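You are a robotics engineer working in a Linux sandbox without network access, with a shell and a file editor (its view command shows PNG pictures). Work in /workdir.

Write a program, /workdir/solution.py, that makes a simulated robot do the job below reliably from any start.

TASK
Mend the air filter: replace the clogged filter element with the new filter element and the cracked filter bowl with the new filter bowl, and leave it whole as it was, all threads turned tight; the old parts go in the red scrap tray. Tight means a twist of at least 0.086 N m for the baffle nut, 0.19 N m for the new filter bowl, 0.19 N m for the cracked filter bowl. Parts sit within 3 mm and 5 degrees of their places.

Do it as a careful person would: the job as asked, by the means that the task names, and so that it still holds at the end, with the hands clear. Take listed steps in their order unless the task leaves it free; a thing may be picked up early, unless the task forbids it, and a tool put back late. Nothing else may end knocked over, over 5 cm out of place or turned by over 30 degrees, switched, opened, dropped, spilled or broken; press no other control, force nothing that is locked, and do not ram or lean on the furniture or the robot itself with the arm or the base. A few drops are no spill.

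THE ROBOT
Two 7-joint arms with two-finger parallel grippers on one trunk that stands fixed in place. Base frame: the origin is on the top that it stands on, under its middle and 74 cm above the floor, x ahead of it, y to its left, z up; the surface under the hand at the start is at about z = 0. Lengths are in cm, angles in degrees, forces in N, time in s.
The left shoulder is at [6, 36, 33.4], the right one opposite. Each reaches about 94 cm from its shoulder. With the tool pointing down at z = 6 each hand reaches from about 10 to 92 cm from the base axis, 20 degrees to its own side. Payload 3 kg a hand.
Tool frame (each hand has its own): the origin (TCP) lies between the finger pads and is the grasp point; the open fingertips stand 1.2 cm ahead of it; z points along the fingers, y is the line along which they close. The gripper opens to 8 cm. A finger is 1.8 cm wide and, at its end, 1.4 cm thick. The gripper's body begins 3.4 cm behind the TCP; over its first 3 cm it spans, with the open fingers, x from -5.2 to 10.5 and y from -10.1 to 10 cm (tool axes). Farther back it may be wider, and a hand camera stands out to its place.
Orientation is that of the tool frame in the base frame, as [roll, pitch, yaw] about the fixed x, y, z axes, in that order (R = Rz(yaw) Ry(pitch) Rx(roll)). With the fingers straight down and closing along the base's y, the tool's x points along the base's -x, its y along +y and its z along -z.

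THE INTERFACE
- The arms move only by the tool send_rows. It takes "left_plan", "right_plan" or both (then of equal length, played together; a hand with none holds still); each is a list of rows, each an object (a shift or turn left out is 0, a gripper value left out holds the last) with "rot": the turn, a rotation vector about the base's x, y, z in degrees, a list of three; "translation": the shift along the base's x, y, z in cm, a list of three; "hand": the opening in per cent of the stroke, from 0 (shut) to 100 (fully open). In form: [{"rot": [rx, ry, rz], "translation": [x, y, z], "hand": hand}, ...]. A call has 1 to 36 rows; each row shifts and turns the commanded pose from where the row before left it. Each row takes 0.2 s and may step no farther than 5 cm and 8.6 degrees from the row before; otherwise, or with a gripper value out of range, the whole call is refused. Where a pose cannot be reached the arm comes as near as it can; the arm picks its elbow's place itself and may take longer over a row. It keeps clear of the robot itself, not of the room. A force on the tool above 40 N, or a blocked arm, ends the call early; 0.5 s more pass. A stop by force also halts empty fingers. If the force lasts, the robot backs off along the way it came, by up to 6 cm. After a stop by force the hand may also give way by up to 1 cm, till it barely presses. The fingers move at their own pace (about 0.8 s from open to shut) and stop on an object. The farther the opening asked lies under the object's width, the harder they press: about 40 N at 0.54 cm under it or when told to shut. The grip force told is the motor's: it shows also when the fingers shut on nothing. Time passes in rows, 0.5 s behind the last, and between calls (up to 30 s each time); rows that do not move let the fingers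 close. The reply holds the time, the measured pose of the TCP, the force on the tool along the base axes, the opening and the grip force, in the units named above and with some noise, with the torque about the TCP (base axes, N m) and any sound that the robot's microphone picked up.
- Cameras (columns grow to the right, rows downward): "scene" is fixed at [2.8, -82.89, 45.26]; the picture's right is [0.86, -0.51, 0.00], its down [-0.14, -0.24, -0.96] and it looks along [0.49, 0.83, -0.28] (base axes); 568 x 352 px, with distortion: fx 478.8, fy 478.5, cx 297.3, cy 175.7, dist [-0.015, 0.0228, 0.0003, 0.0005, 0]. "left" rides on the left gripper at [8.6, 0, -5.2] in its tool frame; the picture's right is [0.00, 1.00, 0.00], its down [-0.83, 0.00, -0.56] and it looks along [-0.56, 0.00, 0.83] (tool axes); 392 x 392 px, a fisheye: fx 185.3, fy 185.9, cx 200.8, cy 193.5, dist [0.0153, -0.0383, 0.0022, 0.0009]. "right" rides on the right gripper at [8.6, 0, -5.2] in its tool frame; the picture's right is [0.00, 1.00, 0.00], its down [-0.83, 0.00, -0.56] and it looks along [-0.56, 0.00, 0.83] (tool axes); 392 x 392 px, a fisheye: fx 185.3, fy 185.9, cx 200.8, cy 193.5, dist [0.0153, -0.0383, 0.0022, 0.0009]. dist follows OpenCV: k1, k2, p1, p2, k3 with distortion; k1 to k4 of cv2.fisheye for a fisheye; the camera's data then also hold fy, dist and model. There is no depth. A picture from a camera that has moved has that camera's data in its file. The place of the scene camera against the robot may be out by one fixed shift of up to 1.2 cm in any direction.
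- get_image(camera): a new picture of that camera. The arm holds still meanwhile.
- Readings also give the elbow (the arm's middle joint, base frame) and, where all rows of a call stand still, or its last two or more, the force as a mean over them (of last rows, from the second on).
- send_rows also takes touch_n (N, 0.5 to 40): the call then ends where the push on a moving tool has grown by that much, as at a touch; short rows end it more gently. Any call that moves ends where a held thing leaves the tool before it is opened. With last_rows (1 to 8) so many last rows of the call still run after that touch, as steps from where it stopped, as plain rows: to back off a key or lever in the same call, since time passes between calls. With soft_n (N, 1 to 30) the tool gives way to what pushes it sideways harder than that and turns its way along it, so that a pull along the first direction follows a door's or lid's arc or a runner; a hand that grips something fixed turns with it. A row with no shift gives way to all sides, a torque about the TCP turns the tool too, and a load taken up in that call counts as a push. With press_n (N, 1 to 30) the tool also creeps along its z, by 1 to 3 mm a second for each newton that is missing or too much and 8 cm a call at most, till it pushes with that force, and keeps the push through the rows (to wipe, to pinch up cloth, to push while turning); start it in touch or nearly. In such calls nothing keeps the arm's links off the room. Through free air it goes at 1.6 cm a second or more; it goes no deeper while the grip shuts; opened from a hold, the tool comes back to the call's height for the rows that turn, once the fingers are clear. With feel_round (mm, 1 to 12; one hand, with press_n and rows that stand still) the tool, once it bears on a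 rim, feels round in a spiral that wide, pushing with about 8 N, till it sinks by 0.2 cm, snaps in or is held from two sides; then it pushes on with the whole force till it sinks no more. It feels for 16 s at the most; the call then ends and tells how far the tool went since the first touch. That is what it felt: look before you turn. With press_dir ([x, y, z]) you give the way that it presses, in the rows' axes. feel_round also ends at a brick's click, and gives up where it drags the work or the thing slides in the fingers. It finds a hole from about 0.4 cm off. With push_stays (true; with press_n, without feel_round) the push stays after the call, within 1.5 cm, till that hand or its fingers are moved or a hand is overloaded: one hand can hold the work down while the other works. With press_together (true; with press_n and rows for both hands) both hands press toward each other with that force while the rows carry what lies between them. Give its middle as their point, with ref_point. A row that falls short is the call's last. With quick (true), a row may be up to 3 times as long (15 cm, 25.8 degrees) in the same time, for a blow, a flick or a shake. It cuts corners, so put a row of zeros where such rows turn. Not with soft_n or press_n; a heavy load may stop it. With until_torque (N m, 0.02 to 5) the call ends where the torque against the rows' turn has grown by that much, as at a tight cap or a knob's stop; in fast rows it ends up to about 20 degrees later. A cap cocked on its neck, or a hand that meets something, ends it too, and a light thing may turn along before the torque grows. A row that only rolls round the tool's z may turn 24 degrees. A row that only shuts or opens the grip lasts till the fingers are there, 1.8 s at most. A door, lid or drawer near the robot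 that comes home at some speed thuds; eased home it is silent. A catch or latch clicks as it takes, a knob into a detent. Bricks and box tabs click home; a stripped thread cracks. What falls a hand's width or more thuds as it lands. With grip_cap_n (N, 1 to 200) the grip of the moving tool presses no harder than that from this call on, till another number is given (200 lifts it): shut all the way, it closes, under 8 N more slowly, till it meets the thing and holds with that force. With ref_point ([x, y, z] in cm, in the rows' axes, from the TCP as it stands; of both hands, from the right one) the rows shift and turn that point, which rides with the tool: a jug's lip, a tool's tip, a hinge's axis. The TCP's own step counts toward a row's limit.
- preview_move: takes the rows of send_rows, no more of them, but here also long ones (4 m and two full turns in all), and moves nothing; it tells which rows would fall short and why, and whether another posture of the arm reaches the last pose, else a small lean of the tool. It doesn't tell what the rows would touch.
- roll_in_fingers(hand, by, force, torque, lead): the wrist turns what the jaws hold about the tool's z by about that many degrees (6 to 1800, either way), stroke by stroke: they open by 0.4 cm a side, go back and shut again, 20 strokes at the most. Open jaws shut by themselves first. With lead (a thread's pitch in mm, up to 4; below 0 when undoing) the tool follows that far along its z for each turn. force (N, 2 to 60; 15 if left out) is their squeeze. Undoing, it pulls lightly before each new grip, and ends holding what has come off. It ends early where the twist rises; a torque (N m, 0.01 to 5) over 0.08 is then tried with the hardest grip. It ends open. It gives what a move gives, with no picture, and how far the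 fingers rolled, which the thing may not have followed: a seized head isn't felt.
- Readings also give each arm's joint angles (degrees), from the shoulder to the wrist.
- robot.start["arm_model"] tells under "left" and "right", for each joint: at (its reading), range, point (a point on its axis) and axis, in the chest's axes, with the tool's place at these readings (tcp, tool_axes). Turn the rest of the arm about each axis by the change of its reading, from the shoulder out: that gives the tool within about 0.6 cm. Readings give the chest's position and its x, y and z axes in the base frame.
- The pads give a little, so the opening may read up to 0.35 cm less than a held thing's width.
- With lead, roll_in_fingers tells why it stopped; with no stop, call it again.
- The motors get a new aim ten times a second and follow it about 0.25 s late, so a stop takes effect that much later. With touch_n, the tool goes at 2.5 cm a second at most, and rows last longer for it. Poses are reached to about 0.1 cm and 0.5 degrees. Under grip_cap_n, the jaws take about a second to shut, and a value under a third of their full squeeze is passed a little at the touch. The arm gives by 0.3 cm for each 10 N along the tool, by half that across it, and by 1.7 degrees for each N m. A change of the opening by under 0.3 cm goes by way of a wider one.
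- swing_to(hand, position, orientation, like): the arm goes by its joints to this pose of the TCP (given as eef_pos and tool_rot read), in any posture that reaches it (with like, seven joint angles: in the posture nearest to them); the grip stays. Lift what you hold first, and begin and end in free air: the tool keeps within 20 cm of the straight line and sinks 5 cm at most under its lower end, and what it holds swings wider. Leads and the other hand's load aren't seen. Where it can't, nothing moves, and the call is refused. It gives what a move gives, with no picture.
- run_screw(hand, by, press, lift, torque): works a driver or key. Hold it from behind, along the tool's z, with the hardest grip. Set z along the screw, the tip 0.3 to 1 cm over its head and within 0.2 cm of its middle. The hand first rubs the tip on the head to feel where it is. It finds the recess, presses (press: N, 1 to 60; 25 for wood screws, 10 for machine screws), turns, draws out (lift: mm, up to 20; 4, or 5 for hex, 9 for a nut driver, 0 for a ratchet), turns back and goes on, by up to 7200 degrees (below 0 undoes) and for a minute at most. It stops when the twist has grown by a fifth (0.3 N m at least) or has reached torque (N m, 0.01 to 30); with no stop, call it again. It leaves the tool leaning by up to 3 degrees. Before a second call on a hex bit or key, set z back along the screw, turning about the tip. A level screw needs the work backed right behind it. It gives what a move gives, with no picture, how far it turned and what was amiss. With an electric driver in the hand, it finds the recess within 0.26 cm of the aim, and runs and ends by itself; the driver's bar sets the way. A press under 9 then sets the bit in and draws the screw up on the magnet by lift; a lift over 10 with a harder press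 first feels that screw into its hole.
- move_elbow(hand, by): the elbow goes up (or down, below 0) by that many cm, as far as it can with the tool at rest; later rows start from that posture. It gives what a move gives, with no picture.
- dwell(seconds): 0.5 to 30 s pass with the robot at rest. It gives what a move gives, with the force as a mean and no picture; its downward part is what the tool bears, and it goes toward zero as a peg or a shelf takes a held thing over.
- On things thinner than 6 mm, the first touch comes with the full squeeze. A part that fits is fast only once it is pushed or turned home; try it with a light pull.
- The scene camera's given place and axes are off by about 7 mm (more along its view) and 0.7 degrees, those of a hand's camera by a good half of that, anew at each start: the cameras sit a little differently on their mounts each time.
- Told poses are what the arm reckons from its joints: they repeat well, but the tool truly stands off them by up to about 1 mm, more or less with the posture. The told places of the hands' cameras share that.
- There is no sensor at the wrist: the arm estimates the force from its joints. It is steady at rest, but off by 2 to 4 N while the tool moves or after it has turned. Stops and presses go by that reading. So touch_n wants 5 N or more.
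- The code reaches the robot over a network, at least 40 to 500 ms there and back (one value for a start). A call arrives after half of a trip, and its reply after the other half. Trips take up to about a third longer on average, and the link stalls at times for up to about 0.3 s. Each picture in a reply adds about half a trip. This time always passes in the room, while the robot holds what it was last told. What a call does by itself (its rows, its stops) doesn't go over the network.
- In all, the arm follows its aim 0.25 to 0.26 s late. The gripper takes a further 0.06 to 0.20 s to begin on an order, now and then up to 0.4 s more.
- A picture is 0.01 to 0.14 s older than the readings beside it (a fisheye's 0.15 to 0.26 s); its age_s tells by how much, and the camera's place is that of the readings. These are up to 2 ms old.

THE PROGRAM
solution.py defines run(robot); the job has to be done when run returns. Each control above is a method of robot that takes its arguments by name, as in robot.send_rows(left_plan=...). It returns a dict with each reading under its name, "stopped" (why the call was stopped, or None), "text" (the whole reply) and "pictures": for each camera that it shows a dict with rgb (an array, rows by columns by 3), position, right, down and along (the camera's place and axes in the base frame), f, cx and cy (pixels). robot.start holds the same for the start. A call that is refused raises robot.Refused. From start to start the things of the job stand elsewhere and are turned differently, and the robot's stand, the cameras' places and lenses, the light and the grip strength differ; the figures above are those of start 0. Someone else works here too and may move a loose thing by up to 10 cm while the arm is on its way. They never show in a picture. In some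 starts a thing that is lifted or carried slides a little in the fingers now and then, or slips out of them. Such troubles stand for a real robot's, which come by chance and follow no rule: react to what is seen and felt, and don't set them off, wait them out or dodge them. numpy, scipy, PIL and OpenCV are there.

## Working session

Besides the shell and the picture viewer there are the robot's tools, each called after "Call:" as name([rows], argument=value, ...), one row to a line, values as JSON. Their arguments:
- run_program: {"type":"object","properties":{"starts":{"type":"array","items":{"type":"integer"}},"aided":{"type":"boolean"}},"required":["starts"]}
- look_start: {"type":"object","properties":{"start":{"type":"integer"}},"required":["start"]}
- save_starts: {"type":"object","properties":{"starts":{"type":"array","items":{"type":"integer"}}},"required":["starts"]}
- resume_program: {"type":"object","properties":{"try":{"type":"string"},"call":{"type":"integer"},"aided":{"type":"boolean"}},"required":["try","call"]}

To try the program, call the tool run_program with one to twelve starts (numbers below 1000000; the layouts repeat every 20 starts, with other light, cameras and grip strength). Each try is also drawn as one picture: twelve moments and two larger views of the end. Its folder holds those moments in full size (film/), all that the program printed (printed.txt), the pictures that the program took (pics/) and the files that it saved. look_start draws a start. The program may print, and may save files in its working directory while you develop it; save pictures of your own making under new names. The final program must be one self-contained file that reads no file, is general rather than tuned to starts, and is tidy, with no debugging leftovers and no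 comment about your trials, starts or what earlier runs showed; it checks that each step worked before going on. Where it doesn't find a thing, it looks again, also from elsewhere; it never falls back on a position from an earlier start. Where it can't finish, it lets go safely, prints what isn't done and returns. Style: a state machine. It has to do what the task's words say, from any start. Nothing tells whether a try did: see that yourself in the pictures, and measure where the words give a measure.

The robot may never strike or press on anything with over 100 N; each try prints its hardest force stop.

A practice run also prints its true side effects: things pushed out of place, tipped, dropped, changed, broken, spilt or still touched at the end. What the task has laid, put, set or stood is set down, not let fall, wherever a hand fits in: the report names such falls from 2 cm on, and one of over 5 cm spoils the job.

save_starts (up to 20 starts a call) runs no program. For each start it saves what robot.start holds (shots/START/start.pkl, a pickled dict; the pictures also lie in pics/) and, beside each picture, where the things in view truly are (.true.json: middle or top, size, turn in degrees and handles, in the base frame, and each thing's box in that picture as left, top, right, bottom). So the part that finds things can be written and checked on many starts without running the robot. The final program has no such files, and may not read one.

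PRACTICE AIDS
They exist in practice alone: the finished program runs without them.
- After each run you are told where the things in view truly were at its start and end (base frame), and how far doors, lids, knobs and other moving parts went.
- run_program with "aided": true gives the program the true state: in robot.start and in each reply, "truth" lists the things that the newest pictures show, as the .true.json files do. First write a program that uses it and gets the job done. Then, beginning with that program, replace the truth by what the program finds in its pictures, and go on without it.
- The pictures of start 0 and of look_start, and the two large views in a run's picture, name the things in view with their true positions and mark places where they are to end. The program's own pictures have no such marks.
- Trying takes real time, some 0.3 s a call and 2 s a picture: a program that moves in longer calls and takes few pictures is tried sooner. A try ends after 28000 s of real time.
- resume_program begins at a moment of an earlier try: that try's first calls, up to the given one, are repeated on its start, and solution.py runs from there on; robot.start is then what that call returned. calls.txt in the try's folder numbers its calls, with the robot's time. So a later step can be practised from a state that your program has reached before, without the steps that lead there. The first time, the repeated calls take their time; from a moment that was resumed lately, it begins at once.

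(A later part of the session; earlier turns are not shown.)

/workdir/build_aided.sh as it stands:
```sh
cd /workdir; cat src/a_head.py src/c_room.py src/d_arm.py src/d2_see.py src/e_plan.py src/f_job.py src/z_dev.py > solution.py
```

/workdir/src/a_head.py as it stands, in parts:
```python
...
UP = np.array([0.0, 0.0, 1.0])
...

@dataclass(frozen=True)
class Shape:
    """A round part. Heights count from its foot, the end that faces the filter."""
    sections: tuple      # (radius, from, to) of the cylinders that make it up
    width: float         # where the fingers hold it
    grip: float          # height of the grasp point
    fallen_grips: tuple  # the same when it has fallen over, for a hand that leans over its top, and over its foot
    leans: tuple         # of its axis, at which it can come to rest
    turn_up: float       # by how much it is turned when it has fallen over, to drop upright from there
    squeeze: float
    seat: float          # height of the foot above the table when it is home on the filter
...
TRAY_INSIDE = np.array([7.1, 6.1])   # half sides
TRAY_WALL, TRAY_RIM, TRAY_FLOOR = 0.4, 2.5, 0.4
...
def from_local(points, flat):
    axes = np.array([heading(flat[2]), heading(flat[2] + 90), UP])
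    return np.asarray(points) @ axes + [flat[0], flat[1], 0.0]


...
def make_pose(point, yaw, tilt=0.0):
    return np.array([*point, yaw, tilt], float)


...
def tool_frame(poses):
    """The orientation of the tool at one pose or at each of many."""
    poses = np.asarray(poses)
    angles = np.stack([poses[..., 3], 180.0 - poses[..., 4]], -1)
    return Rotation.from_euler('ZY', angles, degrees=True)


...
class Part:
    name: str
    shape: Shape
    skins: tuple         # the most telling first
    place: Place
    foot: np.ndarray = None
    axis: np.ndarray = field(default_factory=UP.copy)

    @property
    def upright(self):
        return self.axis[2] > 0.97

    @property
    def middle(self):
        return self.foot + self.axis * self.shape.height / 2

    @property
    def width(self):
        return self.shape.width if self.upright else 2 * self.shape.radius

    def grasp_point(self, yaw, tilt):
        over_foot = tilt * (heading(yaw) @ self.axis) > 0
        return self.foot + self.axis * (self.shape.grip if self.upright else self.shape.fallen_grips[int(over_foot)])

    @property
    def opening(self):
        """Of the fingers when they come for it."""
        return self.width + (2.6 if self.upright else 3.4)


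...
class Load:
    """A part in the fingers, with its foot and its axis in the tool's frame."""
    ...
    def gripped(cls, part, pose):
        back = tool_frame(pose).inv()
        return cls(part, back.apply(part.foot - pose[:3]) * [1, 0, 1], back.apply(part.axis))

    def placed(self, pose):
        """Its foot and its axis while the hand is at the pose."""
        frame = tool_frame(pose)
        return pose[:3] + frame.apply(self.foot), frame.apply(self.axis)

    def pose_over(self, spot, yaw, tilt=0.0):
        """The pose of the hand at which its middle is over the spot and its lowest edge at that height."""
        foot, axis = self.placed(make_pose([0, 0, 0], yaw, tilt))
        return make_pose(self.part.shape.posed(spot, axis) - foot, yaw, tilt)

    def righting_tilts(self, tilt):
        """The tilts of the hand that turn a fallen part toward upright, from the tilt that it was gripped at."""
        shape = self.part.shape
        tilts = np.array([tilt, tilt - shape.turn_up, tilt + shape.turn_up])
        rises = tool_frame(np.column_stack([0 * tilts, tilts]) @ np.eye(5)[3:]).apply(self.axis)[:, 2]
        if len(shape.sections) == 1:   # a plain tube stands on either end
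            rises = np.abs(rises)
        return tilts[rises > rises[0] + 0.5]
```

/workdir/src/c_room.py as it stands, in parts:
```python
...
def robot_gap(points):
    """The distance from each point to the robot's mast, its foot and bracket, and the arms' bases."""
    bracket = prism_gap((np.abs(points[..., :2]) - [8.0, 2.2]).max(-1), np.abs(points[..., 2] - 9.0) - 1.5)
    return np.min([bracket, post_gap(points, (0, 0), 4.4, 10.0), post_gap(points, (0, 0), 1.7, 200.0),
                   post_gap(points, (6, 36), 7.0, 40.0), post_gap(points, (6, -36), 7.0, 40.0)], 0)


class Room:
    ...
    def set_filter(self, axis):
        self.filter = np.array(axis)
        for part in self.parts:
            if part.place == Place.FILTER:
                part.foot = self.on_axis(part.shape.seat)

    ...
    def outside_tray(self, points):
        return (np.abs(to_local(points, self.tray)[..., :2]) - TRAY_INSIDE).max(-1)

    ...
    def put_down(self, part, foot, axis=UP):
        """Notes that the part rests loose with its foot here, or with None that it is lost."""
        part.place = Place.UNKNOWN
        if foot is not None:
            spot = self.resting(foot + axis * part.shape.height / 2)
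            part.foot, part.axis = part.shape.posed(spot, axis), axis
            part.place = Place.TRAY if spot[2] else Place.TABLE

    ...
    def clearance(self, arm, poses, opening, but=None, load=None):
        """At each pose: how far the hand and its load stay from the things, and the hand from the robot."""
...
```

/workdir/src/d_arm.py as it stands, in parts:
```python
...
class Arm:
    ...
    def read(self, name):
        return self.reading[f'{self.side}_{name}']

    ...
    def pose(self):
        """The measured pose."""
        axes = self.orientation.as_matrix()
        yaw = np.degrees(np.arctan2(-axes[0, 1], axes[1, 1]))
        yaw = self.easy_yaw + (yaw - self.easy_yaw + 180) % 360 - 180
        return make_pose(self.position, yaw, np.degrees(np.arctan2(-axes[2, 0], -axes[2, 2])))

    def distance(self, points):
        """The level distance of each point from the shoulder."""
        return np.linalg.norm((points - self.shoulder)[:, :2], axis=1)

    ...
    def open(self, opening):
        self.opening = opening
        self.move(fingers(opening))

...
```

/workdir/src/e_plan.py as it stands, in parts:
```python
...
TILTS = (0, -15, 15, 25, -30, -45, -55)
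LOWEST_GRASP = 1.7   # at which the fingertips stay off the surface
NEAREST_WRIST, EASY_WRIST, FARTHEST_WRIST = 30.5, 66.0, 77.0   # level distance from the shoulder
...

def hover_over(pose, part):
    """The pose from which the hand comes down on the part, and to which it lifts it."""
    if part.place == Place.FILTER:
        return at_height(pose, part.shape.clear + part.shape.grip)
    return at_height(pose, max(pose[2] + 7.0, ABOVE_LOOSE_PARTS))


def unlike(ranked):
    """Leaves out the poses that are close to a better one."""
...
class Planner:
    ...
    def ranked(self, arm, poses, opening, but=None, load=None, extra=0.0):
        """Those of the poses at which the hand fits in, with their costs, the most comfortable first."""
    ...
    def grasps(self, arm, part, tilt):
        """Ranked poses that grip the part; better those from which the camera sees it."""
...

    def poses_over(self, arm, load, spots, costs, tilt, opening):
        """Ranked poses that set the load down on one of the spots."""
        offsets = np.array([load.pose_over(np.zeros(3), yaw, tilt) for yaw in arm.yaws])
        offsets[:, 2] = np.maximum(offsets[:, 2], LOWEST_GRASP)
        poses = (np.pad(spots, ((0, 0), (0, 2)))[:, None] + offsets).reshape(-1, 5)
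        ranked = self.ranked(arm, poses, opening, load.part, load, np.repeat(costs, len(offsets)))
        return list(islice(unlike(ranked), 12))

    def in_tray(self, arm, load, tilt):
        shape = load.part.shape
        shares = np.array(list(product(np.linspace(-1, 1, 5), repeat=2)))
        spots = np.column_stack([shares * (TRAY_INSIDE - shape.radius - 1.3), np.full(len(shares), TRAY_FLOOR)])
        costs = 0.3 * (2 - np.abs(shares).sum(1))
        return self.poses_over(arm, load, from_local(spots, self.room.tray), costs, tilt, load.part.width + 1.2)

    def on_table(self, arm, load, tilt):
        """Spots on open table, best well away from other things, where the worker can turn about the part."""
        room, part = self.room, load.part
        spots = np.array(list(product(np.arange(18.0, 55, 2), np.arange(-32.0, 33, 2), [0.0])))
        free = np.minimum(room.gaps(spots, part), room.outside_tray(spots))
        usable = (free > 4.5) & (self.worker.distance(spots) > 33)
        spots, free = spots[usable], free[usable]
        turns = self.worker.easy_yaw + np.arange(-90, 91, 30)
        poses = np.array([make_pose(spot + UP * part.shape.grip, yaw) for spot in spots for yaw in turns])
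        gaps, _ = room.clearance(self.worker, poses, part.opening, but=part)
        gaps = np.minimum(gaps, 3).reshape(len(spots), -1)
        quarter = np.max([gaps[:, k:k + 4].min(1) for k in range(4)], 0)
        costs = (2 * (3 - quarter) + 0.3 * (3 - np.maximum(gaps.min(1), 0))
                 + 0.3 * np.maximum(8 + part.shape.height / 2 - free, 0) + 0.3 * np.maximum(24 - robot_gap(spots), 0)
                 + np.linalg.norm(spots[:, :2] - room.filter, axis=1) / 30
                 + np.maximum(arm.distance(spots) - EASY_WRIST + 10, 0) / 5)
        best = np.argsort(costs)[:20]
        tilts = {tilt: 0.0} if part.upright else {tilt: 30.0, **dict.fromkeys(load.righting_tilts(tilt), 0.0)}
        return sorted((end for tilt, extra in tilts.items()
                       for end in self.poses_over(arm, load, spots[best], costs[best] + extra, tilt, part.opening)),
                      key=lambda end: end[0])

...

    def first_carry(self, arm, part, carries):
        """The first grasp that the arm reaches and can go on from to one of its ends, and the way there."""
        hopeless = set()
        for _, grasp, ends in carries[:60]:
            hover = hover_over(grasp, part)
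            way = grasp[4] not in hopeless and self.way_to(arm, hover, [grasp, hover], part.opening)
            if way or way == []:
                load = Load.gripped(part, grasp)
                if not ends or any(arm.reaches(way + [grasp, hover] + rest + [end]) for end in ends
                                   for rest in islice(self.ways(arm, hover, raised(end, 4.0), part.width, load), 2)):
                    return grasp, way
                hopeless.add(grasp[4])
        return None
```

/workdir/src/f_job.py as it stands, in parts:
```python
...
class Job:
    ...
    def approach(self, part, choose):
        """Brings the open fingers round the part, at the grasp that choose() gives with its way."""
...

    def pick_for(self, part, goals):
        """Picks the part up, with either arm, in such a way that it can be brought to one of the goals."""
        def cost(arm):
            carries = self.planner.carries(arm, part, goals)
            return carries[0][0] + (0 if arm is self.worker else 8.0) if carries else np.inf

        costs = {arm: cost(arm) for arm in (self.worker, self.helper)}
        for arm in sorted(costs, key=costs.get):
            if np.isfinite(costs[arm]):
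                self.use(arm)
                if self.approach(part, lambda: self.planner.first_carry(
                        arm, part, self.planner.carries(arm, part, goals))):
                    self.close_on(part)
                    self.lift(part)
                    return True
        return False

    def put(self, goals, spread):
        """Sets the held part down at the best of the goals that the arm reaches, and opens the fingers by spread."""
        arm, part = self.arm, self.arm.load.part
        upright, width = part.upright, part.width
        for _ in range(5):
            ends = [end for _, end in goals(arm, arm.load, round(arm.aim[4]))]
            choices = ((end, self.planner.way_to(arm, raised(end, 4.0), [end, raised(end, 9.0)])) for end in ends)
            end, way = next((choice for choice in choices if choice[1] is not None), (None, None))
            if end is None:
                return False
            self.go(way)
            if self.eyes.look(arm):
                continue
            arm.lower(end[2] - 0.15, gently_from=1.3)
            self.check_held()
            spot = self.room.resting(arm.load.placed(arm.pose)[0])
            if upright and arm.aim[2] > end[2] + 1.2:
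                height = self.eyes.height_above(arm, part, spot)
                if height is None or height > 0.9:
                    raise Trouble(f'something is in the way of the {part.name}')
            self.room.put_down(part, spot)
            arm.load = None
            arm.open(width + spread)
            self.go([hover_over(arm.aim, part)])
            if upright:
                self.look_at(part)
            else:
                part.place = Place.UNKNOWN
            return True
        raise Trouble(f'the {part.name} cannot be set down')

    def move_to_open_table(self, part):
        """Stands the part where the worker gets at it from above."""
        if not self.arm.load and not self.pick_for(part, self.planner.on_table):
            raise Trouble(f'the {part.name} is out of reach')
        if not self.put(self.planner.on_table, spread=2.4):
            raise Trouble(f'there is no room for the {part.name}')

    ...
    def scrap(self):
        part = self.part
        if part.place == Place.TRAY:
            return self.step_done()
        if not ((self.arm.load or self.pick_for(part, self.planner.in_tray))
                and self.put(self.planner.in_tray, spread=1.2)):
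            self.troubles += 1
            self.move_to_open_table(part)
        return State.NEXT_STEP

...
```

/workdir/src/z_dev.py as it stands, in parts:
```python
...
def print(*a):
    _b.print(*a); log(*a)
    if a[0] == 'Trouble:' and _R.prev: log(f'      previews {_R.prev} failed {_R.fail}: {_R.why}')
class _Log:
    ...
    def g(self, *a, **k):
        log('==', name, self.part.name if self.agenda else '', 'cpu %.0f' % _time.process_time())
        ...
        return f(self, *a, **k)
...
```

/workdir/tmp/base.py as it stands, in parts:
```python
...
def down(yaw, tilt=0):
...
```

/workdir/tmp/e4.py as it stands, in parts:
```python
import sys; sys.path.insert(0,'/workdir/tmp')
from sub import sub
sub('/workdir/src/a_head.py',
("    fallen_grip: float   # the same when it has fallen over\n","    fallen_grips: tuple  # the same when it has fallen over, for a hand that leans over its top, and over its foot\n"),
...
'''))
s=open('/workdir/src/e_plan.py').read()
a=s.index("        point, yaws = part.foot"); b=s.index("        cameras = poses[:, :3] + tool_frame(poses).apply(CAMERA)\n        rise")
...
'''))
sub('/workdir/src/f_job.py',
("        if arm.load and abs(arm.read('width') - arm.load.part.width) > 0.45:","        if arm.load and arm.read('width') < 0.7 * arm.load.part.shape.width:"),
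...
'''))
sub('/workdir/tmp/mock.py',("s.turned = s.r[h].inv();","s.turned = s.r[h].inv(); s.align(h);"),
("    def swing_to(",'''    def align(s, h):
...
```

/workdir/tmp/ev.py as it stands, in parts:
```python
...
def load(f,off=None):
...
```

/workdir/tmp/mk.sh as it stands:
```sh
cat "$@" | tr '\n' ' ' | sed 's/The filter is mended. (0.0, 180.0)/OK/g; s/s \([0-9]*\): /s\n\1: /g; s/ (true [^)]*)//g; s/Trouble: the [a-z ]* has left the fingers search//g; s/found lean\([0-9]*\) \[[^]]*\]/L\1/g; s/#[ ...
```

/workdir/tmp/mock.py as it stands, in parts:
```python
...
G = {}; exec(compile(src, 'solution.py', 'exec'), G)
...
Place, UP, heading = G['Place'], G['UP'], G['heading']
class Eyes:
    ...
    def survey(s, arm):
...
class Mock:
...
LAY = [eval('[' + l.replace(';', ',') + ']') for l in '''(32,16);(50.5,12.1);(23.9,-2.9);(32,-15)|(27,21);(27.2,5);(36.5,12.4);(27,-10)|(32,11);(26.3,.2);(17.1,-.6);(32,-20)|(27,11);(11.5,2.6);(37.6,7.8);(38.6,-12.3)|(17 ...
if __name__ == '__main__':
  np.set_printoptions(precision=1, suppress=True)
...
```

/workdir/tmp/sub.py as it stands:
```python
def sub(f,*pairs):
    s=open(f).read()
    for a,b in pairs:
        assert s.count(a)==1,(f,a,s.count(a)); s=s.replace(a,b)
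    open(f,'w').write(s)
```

```bash
cd /workdir && cat > tmp/e5.py <<'EOF'
import sys; sys.path.insert(0,'/workdir/tmp')
from sub import sub
s=open('/workdir/src/e_plan.py').read()
a=s.index("    def poses_over("); b=s.index("    def first_carry(")
s=s[:a]+'''    def in_tray(self, _, part):
        shares = np.array(list(product(np.linspace(-1, 1, 5), repeat=2)))
        spots = np.column_stack([shares * (TRAY_INSIDE - part.shape.radius - 1.3), np.full(len(shares), TRAY_FLOOR)])
        return Target(from_local(spots, self.room.tray), 0.3 * (2 - np.abs(shares).sum(1)), part.width + 1.2, False)

    def on_table(self, arm, part):
        """Spots on open table, best well away from other things, where the worker can turn about the part."""
        room, worker = self.room, self.worker
        spots = np.array(list(product(np.arange(18.0, 55, 2), np.arange(-32.0, 33, 2), [0.0])))
        free = np.minimum(room.gaps(spots, part), room.outside_tray(spots))
        usable = (free > 4.5) & (worker.distance(spots) > 33)
        spots, free = spots[usable], free[usable]
        turns = worker.easy_yaw + np.arange(-90, 91, 30)
        poses = np.array([make_pose(spot + UP * part.shape.grip, yaw) for spot in spots for yaw in turns])
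        gaps = np.minimum(room.clearance(worker, poses, part.opening, but=part)[0], 3).reshape(len(spots), -1)
        quarter = np.max([gaps[:, k:k + 4].min(1) for k in range(4)], 0)
        costs = (2 * (3 - quarter) + 0.3 * (3 - np.maximum(gaps.min(1), 0))
                 + 0.3 * np.maximum(8 + part.shape.height / 2 - free, 0) + 0.3 * np.maximum(24 - robot_gap(spots), 0)
                 + np.linalg.norm(spots[:, :2] - room.filter, axis=1) / 30
                 + np.maximum(arm.distance(spots) - EASY_WRIST + 10, 0) / 5)
        best = np.argsort(costs)[:20]
        return Target(spots[best], costs[best], part.opening, True)

    def set_downs(self, arm, load, tilt, target):
        """Ranked poses that set a load, gripped at this tilt, down on the target."""
        tilts = {tilt: 0.0}
        if target.to_stand and not load.part.upright:
            tilts = {tilt: 30.0, **dict.fromkeys(load.righting_tilts(tilt), 0.0)}
        found = []
        for tilt, extra in tilts.items():
            offsets = np.array([load.pose_over(np.zeros(3), yaw, tilt) for yaw in arm.yaws])
            offsets[:, 2] = np.maximum(offsets[:, 2], LOWEST_GRASP)
            poses = (np.pad(target.spots, ((0, 0), (0, 2)))[:, None] + offsets).reshape(-1, 5)
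            costs = np.repeat(target.costs + extra, len(offsets))
            found += islice(unlike(self.ranked(arm, poses, target.opening, load.part, load, costs)), 12)
        return sorted(found, key=lambda end: end[0])

    def carries(self, arm, part, target):
        """Grasps of the part, each with the poses to set it down at; the best first."""
        found = []
        for tilt in TILTS:
            ends = None
            for cost, grasp in islice(self.grasps(arm, part, tilt), None if part.upright else 5):
                if ends is None or not part.upright:
                    ends = self.set_downs(arm, Load.gripped(part, grasp), tilt, target)
                if ends:
                    found.append((cost + ends[0][0], grasp, [end for _, end in ends]))
        return sorted(found, key=lambda carry: carry[0])

'''+s[b:]
open('/workdir/src/e_plan.py','w').write(s)
sub('/workdir/src/e_plan.py',('''def hover_over(pose, part):''','''@dataclass
class Target:
    """Spots at which a part may be set down."""
    spots: np.ndarray
    costs: np.ndarray
    opening: float   # to which the fingers open there
    to_stand: bool   # whether a fallen part is to be turned up


def hover_over(pose, part):'''))
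sub('/workdir/src/a_head.py',("        return tilts[rises > rises[0] + 0.5]","        return tilts[(rises > rises[0] + 0.5) & (tilts >= -70) & (tilts <= 45)]"))
sub('/workdir/src/f_job.py',
('''    def pick_for(self, part, goals):
        """Picks the part up, with either arm, in such a way that it can be brought to one of the goals."""
        def cost(arm):
            carries = self.planner.carries(arm, part, goals)
            return carries[0][0] + (0 if arm is self.worker else 8.0) if carries else np.inf

        costs = {arm: cost(arm) for arm in (self.worker, self.helper)}
''','''    def pick_for(self, part, where):
        """Picks the part up, with either arm, in such a way that it can be brought to the target that where() gives."""
        def carries(arm):
            return self.planner.carries(arm, part, where(arm, part))

        costs = {arm: min((cost + extra for cost, _, _ in carries(arm)), default=np.inf)
                 for arm, extra in ((self.worker, 0.0), (self.helper, 8.0))}
'''),
('''                if self.approach(part, lambda: self.planner.first_carry(
                        arm, part, self.planner.carries(arm, part, goals))):
''','''                if self.approach(part, lambda: self.planner.first_carry(arm, part, carries(arm))):
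'''),
('''    def put(self, goals, spread):
        """Sets the held part down at the best of the goals that the arm reaches, and opens the fingers by spread."""
        arm, part = self.arm, self.arm.load.part
        upright, width = part.upright, part.width
        for _ in range(5):
            ends = [end for _, end in goals(arm, arm.load, round(arm.aim[4]))]
''','''    def put(self, where):
        """Sets the held part down on the target that where() gives, if the arm reaches it."""
        arm, part = self.arm, self.arm.load.part
        upright = part.upright
        for _ in range(5):
            target = where(arm, part)
            ends = [end for _, end in self.planner.set_downs(arm, arm.load, arm.load.tilt, target)]
'''),
("            arm.open(width + spread)\n","            arm.open(target.opening)\n"),
("        if not self.put(self.planner.on_table, spread=2.4):","        if not self.put(self.planner.on_table):"),
("self.put(self.planner.in_tray, spread=1.2)","self.put(self.planner.in_tray)"),
("                self.put(self.planner.on_table, spread=2.4)","                self.put(self.planner.on_table)"),
("arm.load, arm.load.tilt, target)","arm.load, target)"))
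sub('/workdir/src/e_plan.py',
('''    def set_downs(self, arm, load, tilt, target):
        """Ranked poses that set a load, gripped at this tilt, down on the target."""
        tilts = {tilt: 0.0}
''','''    def set_downs(self, arm, load, target):
        """Ranked poses that set the load down on the target."""
        tilts = {load.tilt: 0.0}
'''),
("{tilt: 30.0, **dict.fromkeys(load.righting_tilts(tilt), 0.0)}","{load.tilt: 30.0, **dict.fromkeys(load.righting_tilts(), 0.0)}"),
("Load.gripped(part, grasp), tilt, target)","Load.gripped(part, grasp), target)"))
sub('/workdir/src/a_head.py',
('''    axis: np.ndarray

    @classmethod''','''    axis: np.ndarray
    tilt: int   # of the hand when it took hold

    @classmethod'''),
("back.apply(part.axis))","back.apply(part.axis), round(pose[4]))"),
('''    def righting_tilts(self, tilt):
        """The tilts of the hand that turn a fallen part toward upright, from the tilt that it was gripped at."""
        shape = self.part.shape
        tilts = np.array([tilt, tilt - shape.turn_up, tilt + shape.turn_up])
        rises = tool_frame(np.column_stack([0 * tilts, tilts]) @ np.eye(5)[3:]).apply(self.axis)[:, 2]
''','''    def righting_tilts(self):
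        """The tilts of the hand that turn a fallen part toward upright."""
        shape = self.part.shape
        tilts = self.tilt + shape.turn_up * np.array([0, -1, 1])
        rises = np.array([self.placed(make_pose([0, 0, 0], 0, tilt))[1][2] for tilt in tilts])
'''))
EOF
python3 tmp/e5.py && sh build_aided.sh && (FALL=0.25 SEED=3 python3 tmp/mock.py > tmp/o0.txt 2>&1 & FALL=0.25 SEED=2 python3 tmp/mock.py > tmp/o1.txt 2>&1; wait); sh tmp/mk.sh tmp/o0.txt tmp/o1.txt | grep -v "^[^F]* OK [0-9]*s *$" | sed 's/FALL \[[^]]*\] \[[^]]*\]/F/g'
```

```text
0: ^cb F ^bn ^ce ^cb search ^ne ^bn ^nb OK 6s
1: ^cb ^bn ^ce ^cb ^ne ^bn ^nb F ^nb search ^nbL(15) search ^nb OK 12s
2: ^cb ^bn ^ce ^cb ^ne ^bn F ^bn(-45) search ^bn(25) search ^bn ^nb OK 11s
3: ^cb F ^bn ^ce ^cb search ^ne ^bn F ^bn(-45) search ^bn ^nb F ^nb(15) search ^nb(-45) search ^nb OK 22s
4: ^cb ^bn ^ce ^cb F ^cb search ^ne ^bn ^nb OK 5s
5: ^cb ^bn ^ce ^cb(-15) ^ne ^bn F OUT give_up (0.0, 180.0) 4s
6: ^cb F ^bn ^ce ^cb search ^ne ^bn ^nb OK 3s
9: ^cb ^bn ^ce ^cb ^ne ^bn F ^bn(25) search ^bn(25) search ^bn ^nb OK 15s
10: ^cb ^bn ^ce ^cb(-15) ^ne ^bn F ^bn(-45) search ^bn(-45) search ^bn ^nb F ^nb(-55) search ^nb OK 17s
11: ^cb ^bn ^ceL ^cbL F ^cbL(15) search ^ne(15) ^ne F ^ne(-45) search ^ne ^bn F ^bn(25) search ^bn ^nb OK 14s
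12: ^cb F ^bn ^ce ^cb search ^ne(15) ^ne ^bn F ^bn(25) search ^bn(25) search ^bn ^nb F ^nbL(25) search ^nb OK 16s
13: ^cb ^bn ^ce ^cb ^ne ^bn F ^bn(25) search ^bn(25) search ^bn ^nb OK 13s
14: ^cb ^bn ^ce(-30) ^cbL ^ne(-15) ^ne ^bn F ^bn(-45) search ^bn ^nb F ^nb(15) search ^nb OK 6s
15: ^cb ^bn ^ce ^cb ^ne(-45) ^ne ^bn ^nb F ^nb(-30) search ^nb(15) search ^nb OK 11s
16: ^cb ^bn ^ceL ^cbL ^neL(-30) ^ne ^bn ^nb F ^nb(-45) search ^nb OK 4s
17: ^cb F ^bn ^ce ^cb(-15) search ^ne F ^ne(-45) search ^ne ^bn ^nb OK 8s
18: ^cb F ^bn ^ce(-15) ^cbL search ^ne F ^ne(25) search ^ne ^bn F OUT give_up (0.0, 180.0) 10s
19: ^cb F ^bn ^ce ^cb search ^ne ^bn ^nb OK 5s
0: ^cb ^bn ^ce ^cb ^ne F ^ne(25) search ^ne ^bn ^nb OK 9s
2: ^cb ^bn ^ce ^cb ^ne ^bn F OUT give_up (0.0, 180.0) 4s
3: ^cb ^bn ^ce ^cb ^ne F ^ne(25) search ^ne ^bn ^nb OK 4s
4: ^cb ^bn ^ce ^cb ^ne F ^ne(-45) search ^ne ^bn ^nb F ^nb(-45) search ^nb OK 11s
5: ^cb ^bn ^ce ^cb(-15) ^ne ^bn F ^bn(-45) search ^bn(-45) search ^bn(25) search ^bn ^nb F ^nb search ^nb search ^nb search ^nb search ^nb search ^nb search ^nb search ^nb give_up (0.0, 180.0) 41s
7: ^cb F ^bn ^ce ^cb search ^ne ^bn ^nb F ^nb(15) search ^nb OK 11s
8: ^cb ^bn ^ce(-15) ^cb(-30) F ^ne F ^ne(25) search ^ne ^bn ^nb F ^nb(25) search ^nb OK 7s
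9: ^cb F ^bn ^ce ^cb(15) search ^ne ^bn ^nb F OUT give_up (0.0, 180.0) 6s
10: ^cb F ^bn ^ce ^cb(15) search ^ne ^bn F ^bn(-45) search ^bn(-45) search ^bn ^nb OK 12s
12: ^cb ^bn ^ce ^cb ^ne(15) ^ne F ^ne(15) search ^ne ^bn F ^bn(25) search ^bn(25) search ^bn ^nb OK 14s
13: ^cb ^bn ^ce ^cb ^ne ^bn ^nb F ^nb(25) search ^nb OK 6s
14: ^cb ^bn ^ce(-30) ^cbL F ^cbL search ^ne(-15) ^ne ^bn F ^bn search ^bn(25) search ^bn(25) search ^bn ^nb F ^nb search ^nb(15) search ^nb OK 27s
15: ^cb ^bn ^ce ^cb ^ne(-45) ^ne ^bn F ^bn(-45) search ^bn ^nb OK 8s
16: ^cb ^bn ^ceL ^cbL ^neL(-30) ^ne ^bn F OUT give_up (0.0, 180.0) 3s
18: ^cb ^bn ^ce(-15) ^cbL ^ne ^bn ^nb F ^nb(15) search ^nb OK 5s
19: ^cb ^bn ^ce ^cb F ^ne ^bn F OUT give_up (0.0, 180.0) 4s 
```

```bash
cd /workdir && sh tmp/mk.sh tmp/o0.txt tmp/o1.txt | grep "OUT" | sed 's/:.*FALL/ /'; python3 - <<'EOF'
import re
s=open('/workdir/tmp/mock.py').read()
print([ (i,l) for i,l in enumerate(eval(s[s.index("LAY = ")+6:s.index("if __name__")])) if i in (2,5,9,16,18,19)])
EOF
cat > tmp/d1.py <<'EOF'
import sys; sys.argv=['x']; exec(open('/workdir/tmp/mock.py').read().split("if __name__")[0])
np.set_printoptions(precision=1, suppress=True)
G['_R'] = job = G['_Log'](Mock(5)); job.job = J = G['Job'](job)
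J.survey(); room=J.room; J.stroke=(0,180)
for p,xy in ((room.old_bowl,(32,-27)),(room.old_element,(35,-22))): room.put_down(p,np.array([*xy,0.]))
room.new_element.place=Place.FILTER; room.set_filter(room.filter)
nb=room.new_bowl; room.put_down(nb,np.array([30.9,-7.2,0])-np.array([.8,.6,0])*4.3,np.array([.8,.6,0]))
T=J.planner.on_table(J.worker,nb); print(T.spots[:6],T.costs[:6],room.leaflet)
for yaw in range(0,360,45):
  ax=heading(yaw); room.put_down(nb,T.spots[0]-ax*4.3,ax)
  for arm in (J.worker,J.helper):
    cs=J.planner.carries(arm,nb,J.planner.on_table(arm,nb))
    print(yaw,arm.side,[(round(c,1),g[3:],e[0][3:]) for c,g,e in cs[:2]])
EOF
python3 tmp/d1.py
```

```text
5  [37.3 16.2] [-0. -0. -1.] OUT give_up (0.0, 180.0) 4s
18  [27.1 16.6] [-0.8 -0.5 -0.4] OUT give_up (0.0, 180.0) 10s
2  [42.2 13.5] [ 0. -0. -1.] OUT give_up (0.0, 180.0) 4s
9  [15.5 23.4] [0.2 1. 0. ] OUT give_up (0.0, 180.0) 6s
16  [ 5.5 -3.9] [ 0.9 0.1 -0.4] OUT give_up (0.0, 180.0) 3s
19  [19.2 8.7] [-0. -0. -1.] OUT give_up (0.0, 180.0) 4s 
[(2, [(32, 11), (26.3, 0.2), (17.1, -0.6), (32, -20)]), (5, [(32, 6), (47.5, -17.5), (9.8, -2.9), (32, -25)]), (9, [(22, 16), (11.6, 11.7), (34.8, 8.8), (30.3, -9.7)]), (16, [(12, 6), (15.9, -3.4), (24.1, 4.2), (7.7, -17.3)]), (18, [(22, 11), (26.4, -4.1), (9, 4.6), (22, -20)]), (19, [(22, 16), (8.7, 20.1), (34.1, 1.2), (16.8, -1.8)])]
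[[ 52. -22.   0.]
 [ 54. -22.   0.]
 [ 52. -24.   0.]
 [ 54. -24.   0.]
 [ 52. -26.   0.]
 [ 54. -26.   0.]] [1.1 1.2 1.2 1.2 1.3 1.3] [ 40.9  15.9 -12. ]
0 right [(np.float64(13.3), array([180.,  25.]), array([120., -60.])), (np.float64(14.4), array([180.,  15.]), array([120., -70.]))]
0 left [(np.float64(38.8), array([-180.,  -15.]), array([-45., -15.])), (np.float64(39.5), array([0., 0.]), array([-105.,    0.]))]
45 right [(np.float64(16.5), array([225.,  15.]), array([120., -70.])), (np.float64(20.5), array([195.,  25.]), array([105., -60.]))]
45 left [(np.float64(40.3), array([-135.,  -15.]), array([-45., -15.])), (np.float64(40.3), array([-135.,    0.]), array([-135.,    0.]))]
90 right [(np.float64(31.1), array([90.,  0.]), array([90.,  0.])), (np.float64(33.9), array([75.,  0.]), array([90.,  0.]))]
90 left []
135 right [(np.float64(17.9), array([-45.,  15.]), array([120., -70.])), (np.float64(31.6), array([135.,   0.]), array([90.,  0.]))]
135 left [(np.float64(22.1), array([-195.,  -45.]), array([-135.,   40.])), (np.float64(22.8), array([-15.,  25.]), array([-60., -60.]))]
180 right [(np.float64(16.4), array([ 0., 15.]), array([120., -70.])), (np.float64(18.7), array([15., 15.]), array([-45., -70.]))]
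180 left [(np.float64(14.5), array([-180.,  -45.]), array([-135.,   40.])), (np.float64(18.2), array([-165.,  -45.]), array([-120.,   40.]))]
225 right [(np.float64(12.8), array([45., 25.]), array([120., -60.])), (np.float64(13.9), array([45., 15.]), array([120., -70.]))]
225 left [(np.float64(19.0), array([45., 25.]), array([-60., -60.])), (np.float64(19.6), array([45., 15.]), array([ 45., -70.]))]
270 right [(np.float64(12.3), array([90., 25.]), array([120., -60.])), (np.float64(13.4), array([90., 15.]), array([120., -70.]))]
270 left [(np.float64(36.6), array([-90.,   0.]), array([-105.,    0.])), (np.float64(39.0), array([-105.,    0.]), array([-90.,   0.]))]
315 right [(np.float64(12.8), array([135.,  25.]), array([120., -60.])), (np.float64(13.3), array([-45., -45.]), array([90., 40.]))]
315 left [(np.float64(37.5), array([-45.,   0.]), array([-105.,    0.])), (np.float64(38.7), array([-225.,    0.]), array([-135.,    0.]))]
```

```bash
cd /workdir && cat > tmp/e6.py <<'EOF'
import sys; sys.path.insert(0,'/workdir/tmp')
from sub import sub
sub('/workdir/src/e_plan.py',
('''            costs = np.repeat(target.costs + extra, len(offsets))
''','''            top_away = tool_frame(offsets).apply(load.axis) @ heading(self.worker.easy_yaw)
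            costs = (target.costs[:, None] + extra + 3 * target.to_stand * top_away).ravel()
'''),
('''        """Ranked poses that set the load down on the target."""''',
 '''        """Ranked poses that set the load down on the target; one that stays lying, best with its top to the worker."""'''))
EOF
python3 tmp/e6.py && cat > build_drop.sh <<'EOF'
cd /workdir; sh build_aided.sh; sed -i "s/^_DROPS = \[\]/_DROPS = $1/" solution.py
EOF
sh build_aided.sh && (FALL=0.25 SEED=2 python3 tmp/mock.py 0 1 2 3 4 5 > tmp/o0.txt 2>&1 & python3 tmp/mock.py 8 11 12 14 15 16 18 > tmp/o1.txt 2>&1; wait); sh tmp/mk.sh tmp/o0.txt tmp/o1.txt | sed 's/FALL \[[^]]*\] \[[^]]*\]/F/g'; sh build_drop.sh "[('new filter element',1),('new filter bowl',1),('new filter bowl',1),('baffle nut',2),('baffle nut',1),('cracked filter bowl',1),('clogged filter element',1),('new filter element',1)]"; grep -n "^_DROPS" solution.py
```

```text
0: ^cb ^bn ^ce ^cb ^ne F ^ne(-45) search ^ne ^bn ^nb OK 7s
1: ^cb ^bn ^ce ^cb ^ne ^bn ^nb OK 3s
2: ^cb ^bn ^ce ^cb ^ne ^bn F OUT give_up (0.0, 180.0) 4s
3: ^cb ^bn ^ce ^cb ^ne F ^ne(25) search ^ne ^bn ^nb OK 4s
4: ^cb ^bn ^ce ^cb ^ne F ^ne(-45) search ^ne ^bn ^nb F ^nb(-45) search ^nb OK 9s
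5: ^cb ^bn ^ce ^cb(-15) ^ne ^bn F ^bn(-45) search ^bn(25) search ^bn ^nb OK 9s
8: ^cb ^bn ^ce(-15) ^cb(-30) ^ne ^bn ^nb OK 2s
11: ^cb ^bn ^ceL ^cbL ^ne(15) ^ne ^bn ^nb OK 3s
12: ^cb ^bn ^ce ^cb ^ne(15) ^ne ^bn ^nb OK 4s
14: ^cb ^bn ^ce(-30) ^cbL ^ne(-15) ^ne ^bn ^nb OK 4s
15: ^cb ^bn ^ce ^cb ^ne(-45) ^ne ^bn ^nb OK 4s
16: ^cb ^bn ^ceL ^cbL ^neL(-30) ^ne ^bn ^nb OK 3s
18: ^cb ^bn ^ce(-15) ^cbL ^ne ^bn ^nb OK 4s 
1489:_DROPS = [('new filter element',1),('new filter bowl',1),('new filter bowl',1),('baffle nut',2),('baffle nut',1),('cracked filter bowl',1),('clogged filter element',1),('new filter element',1)]
```

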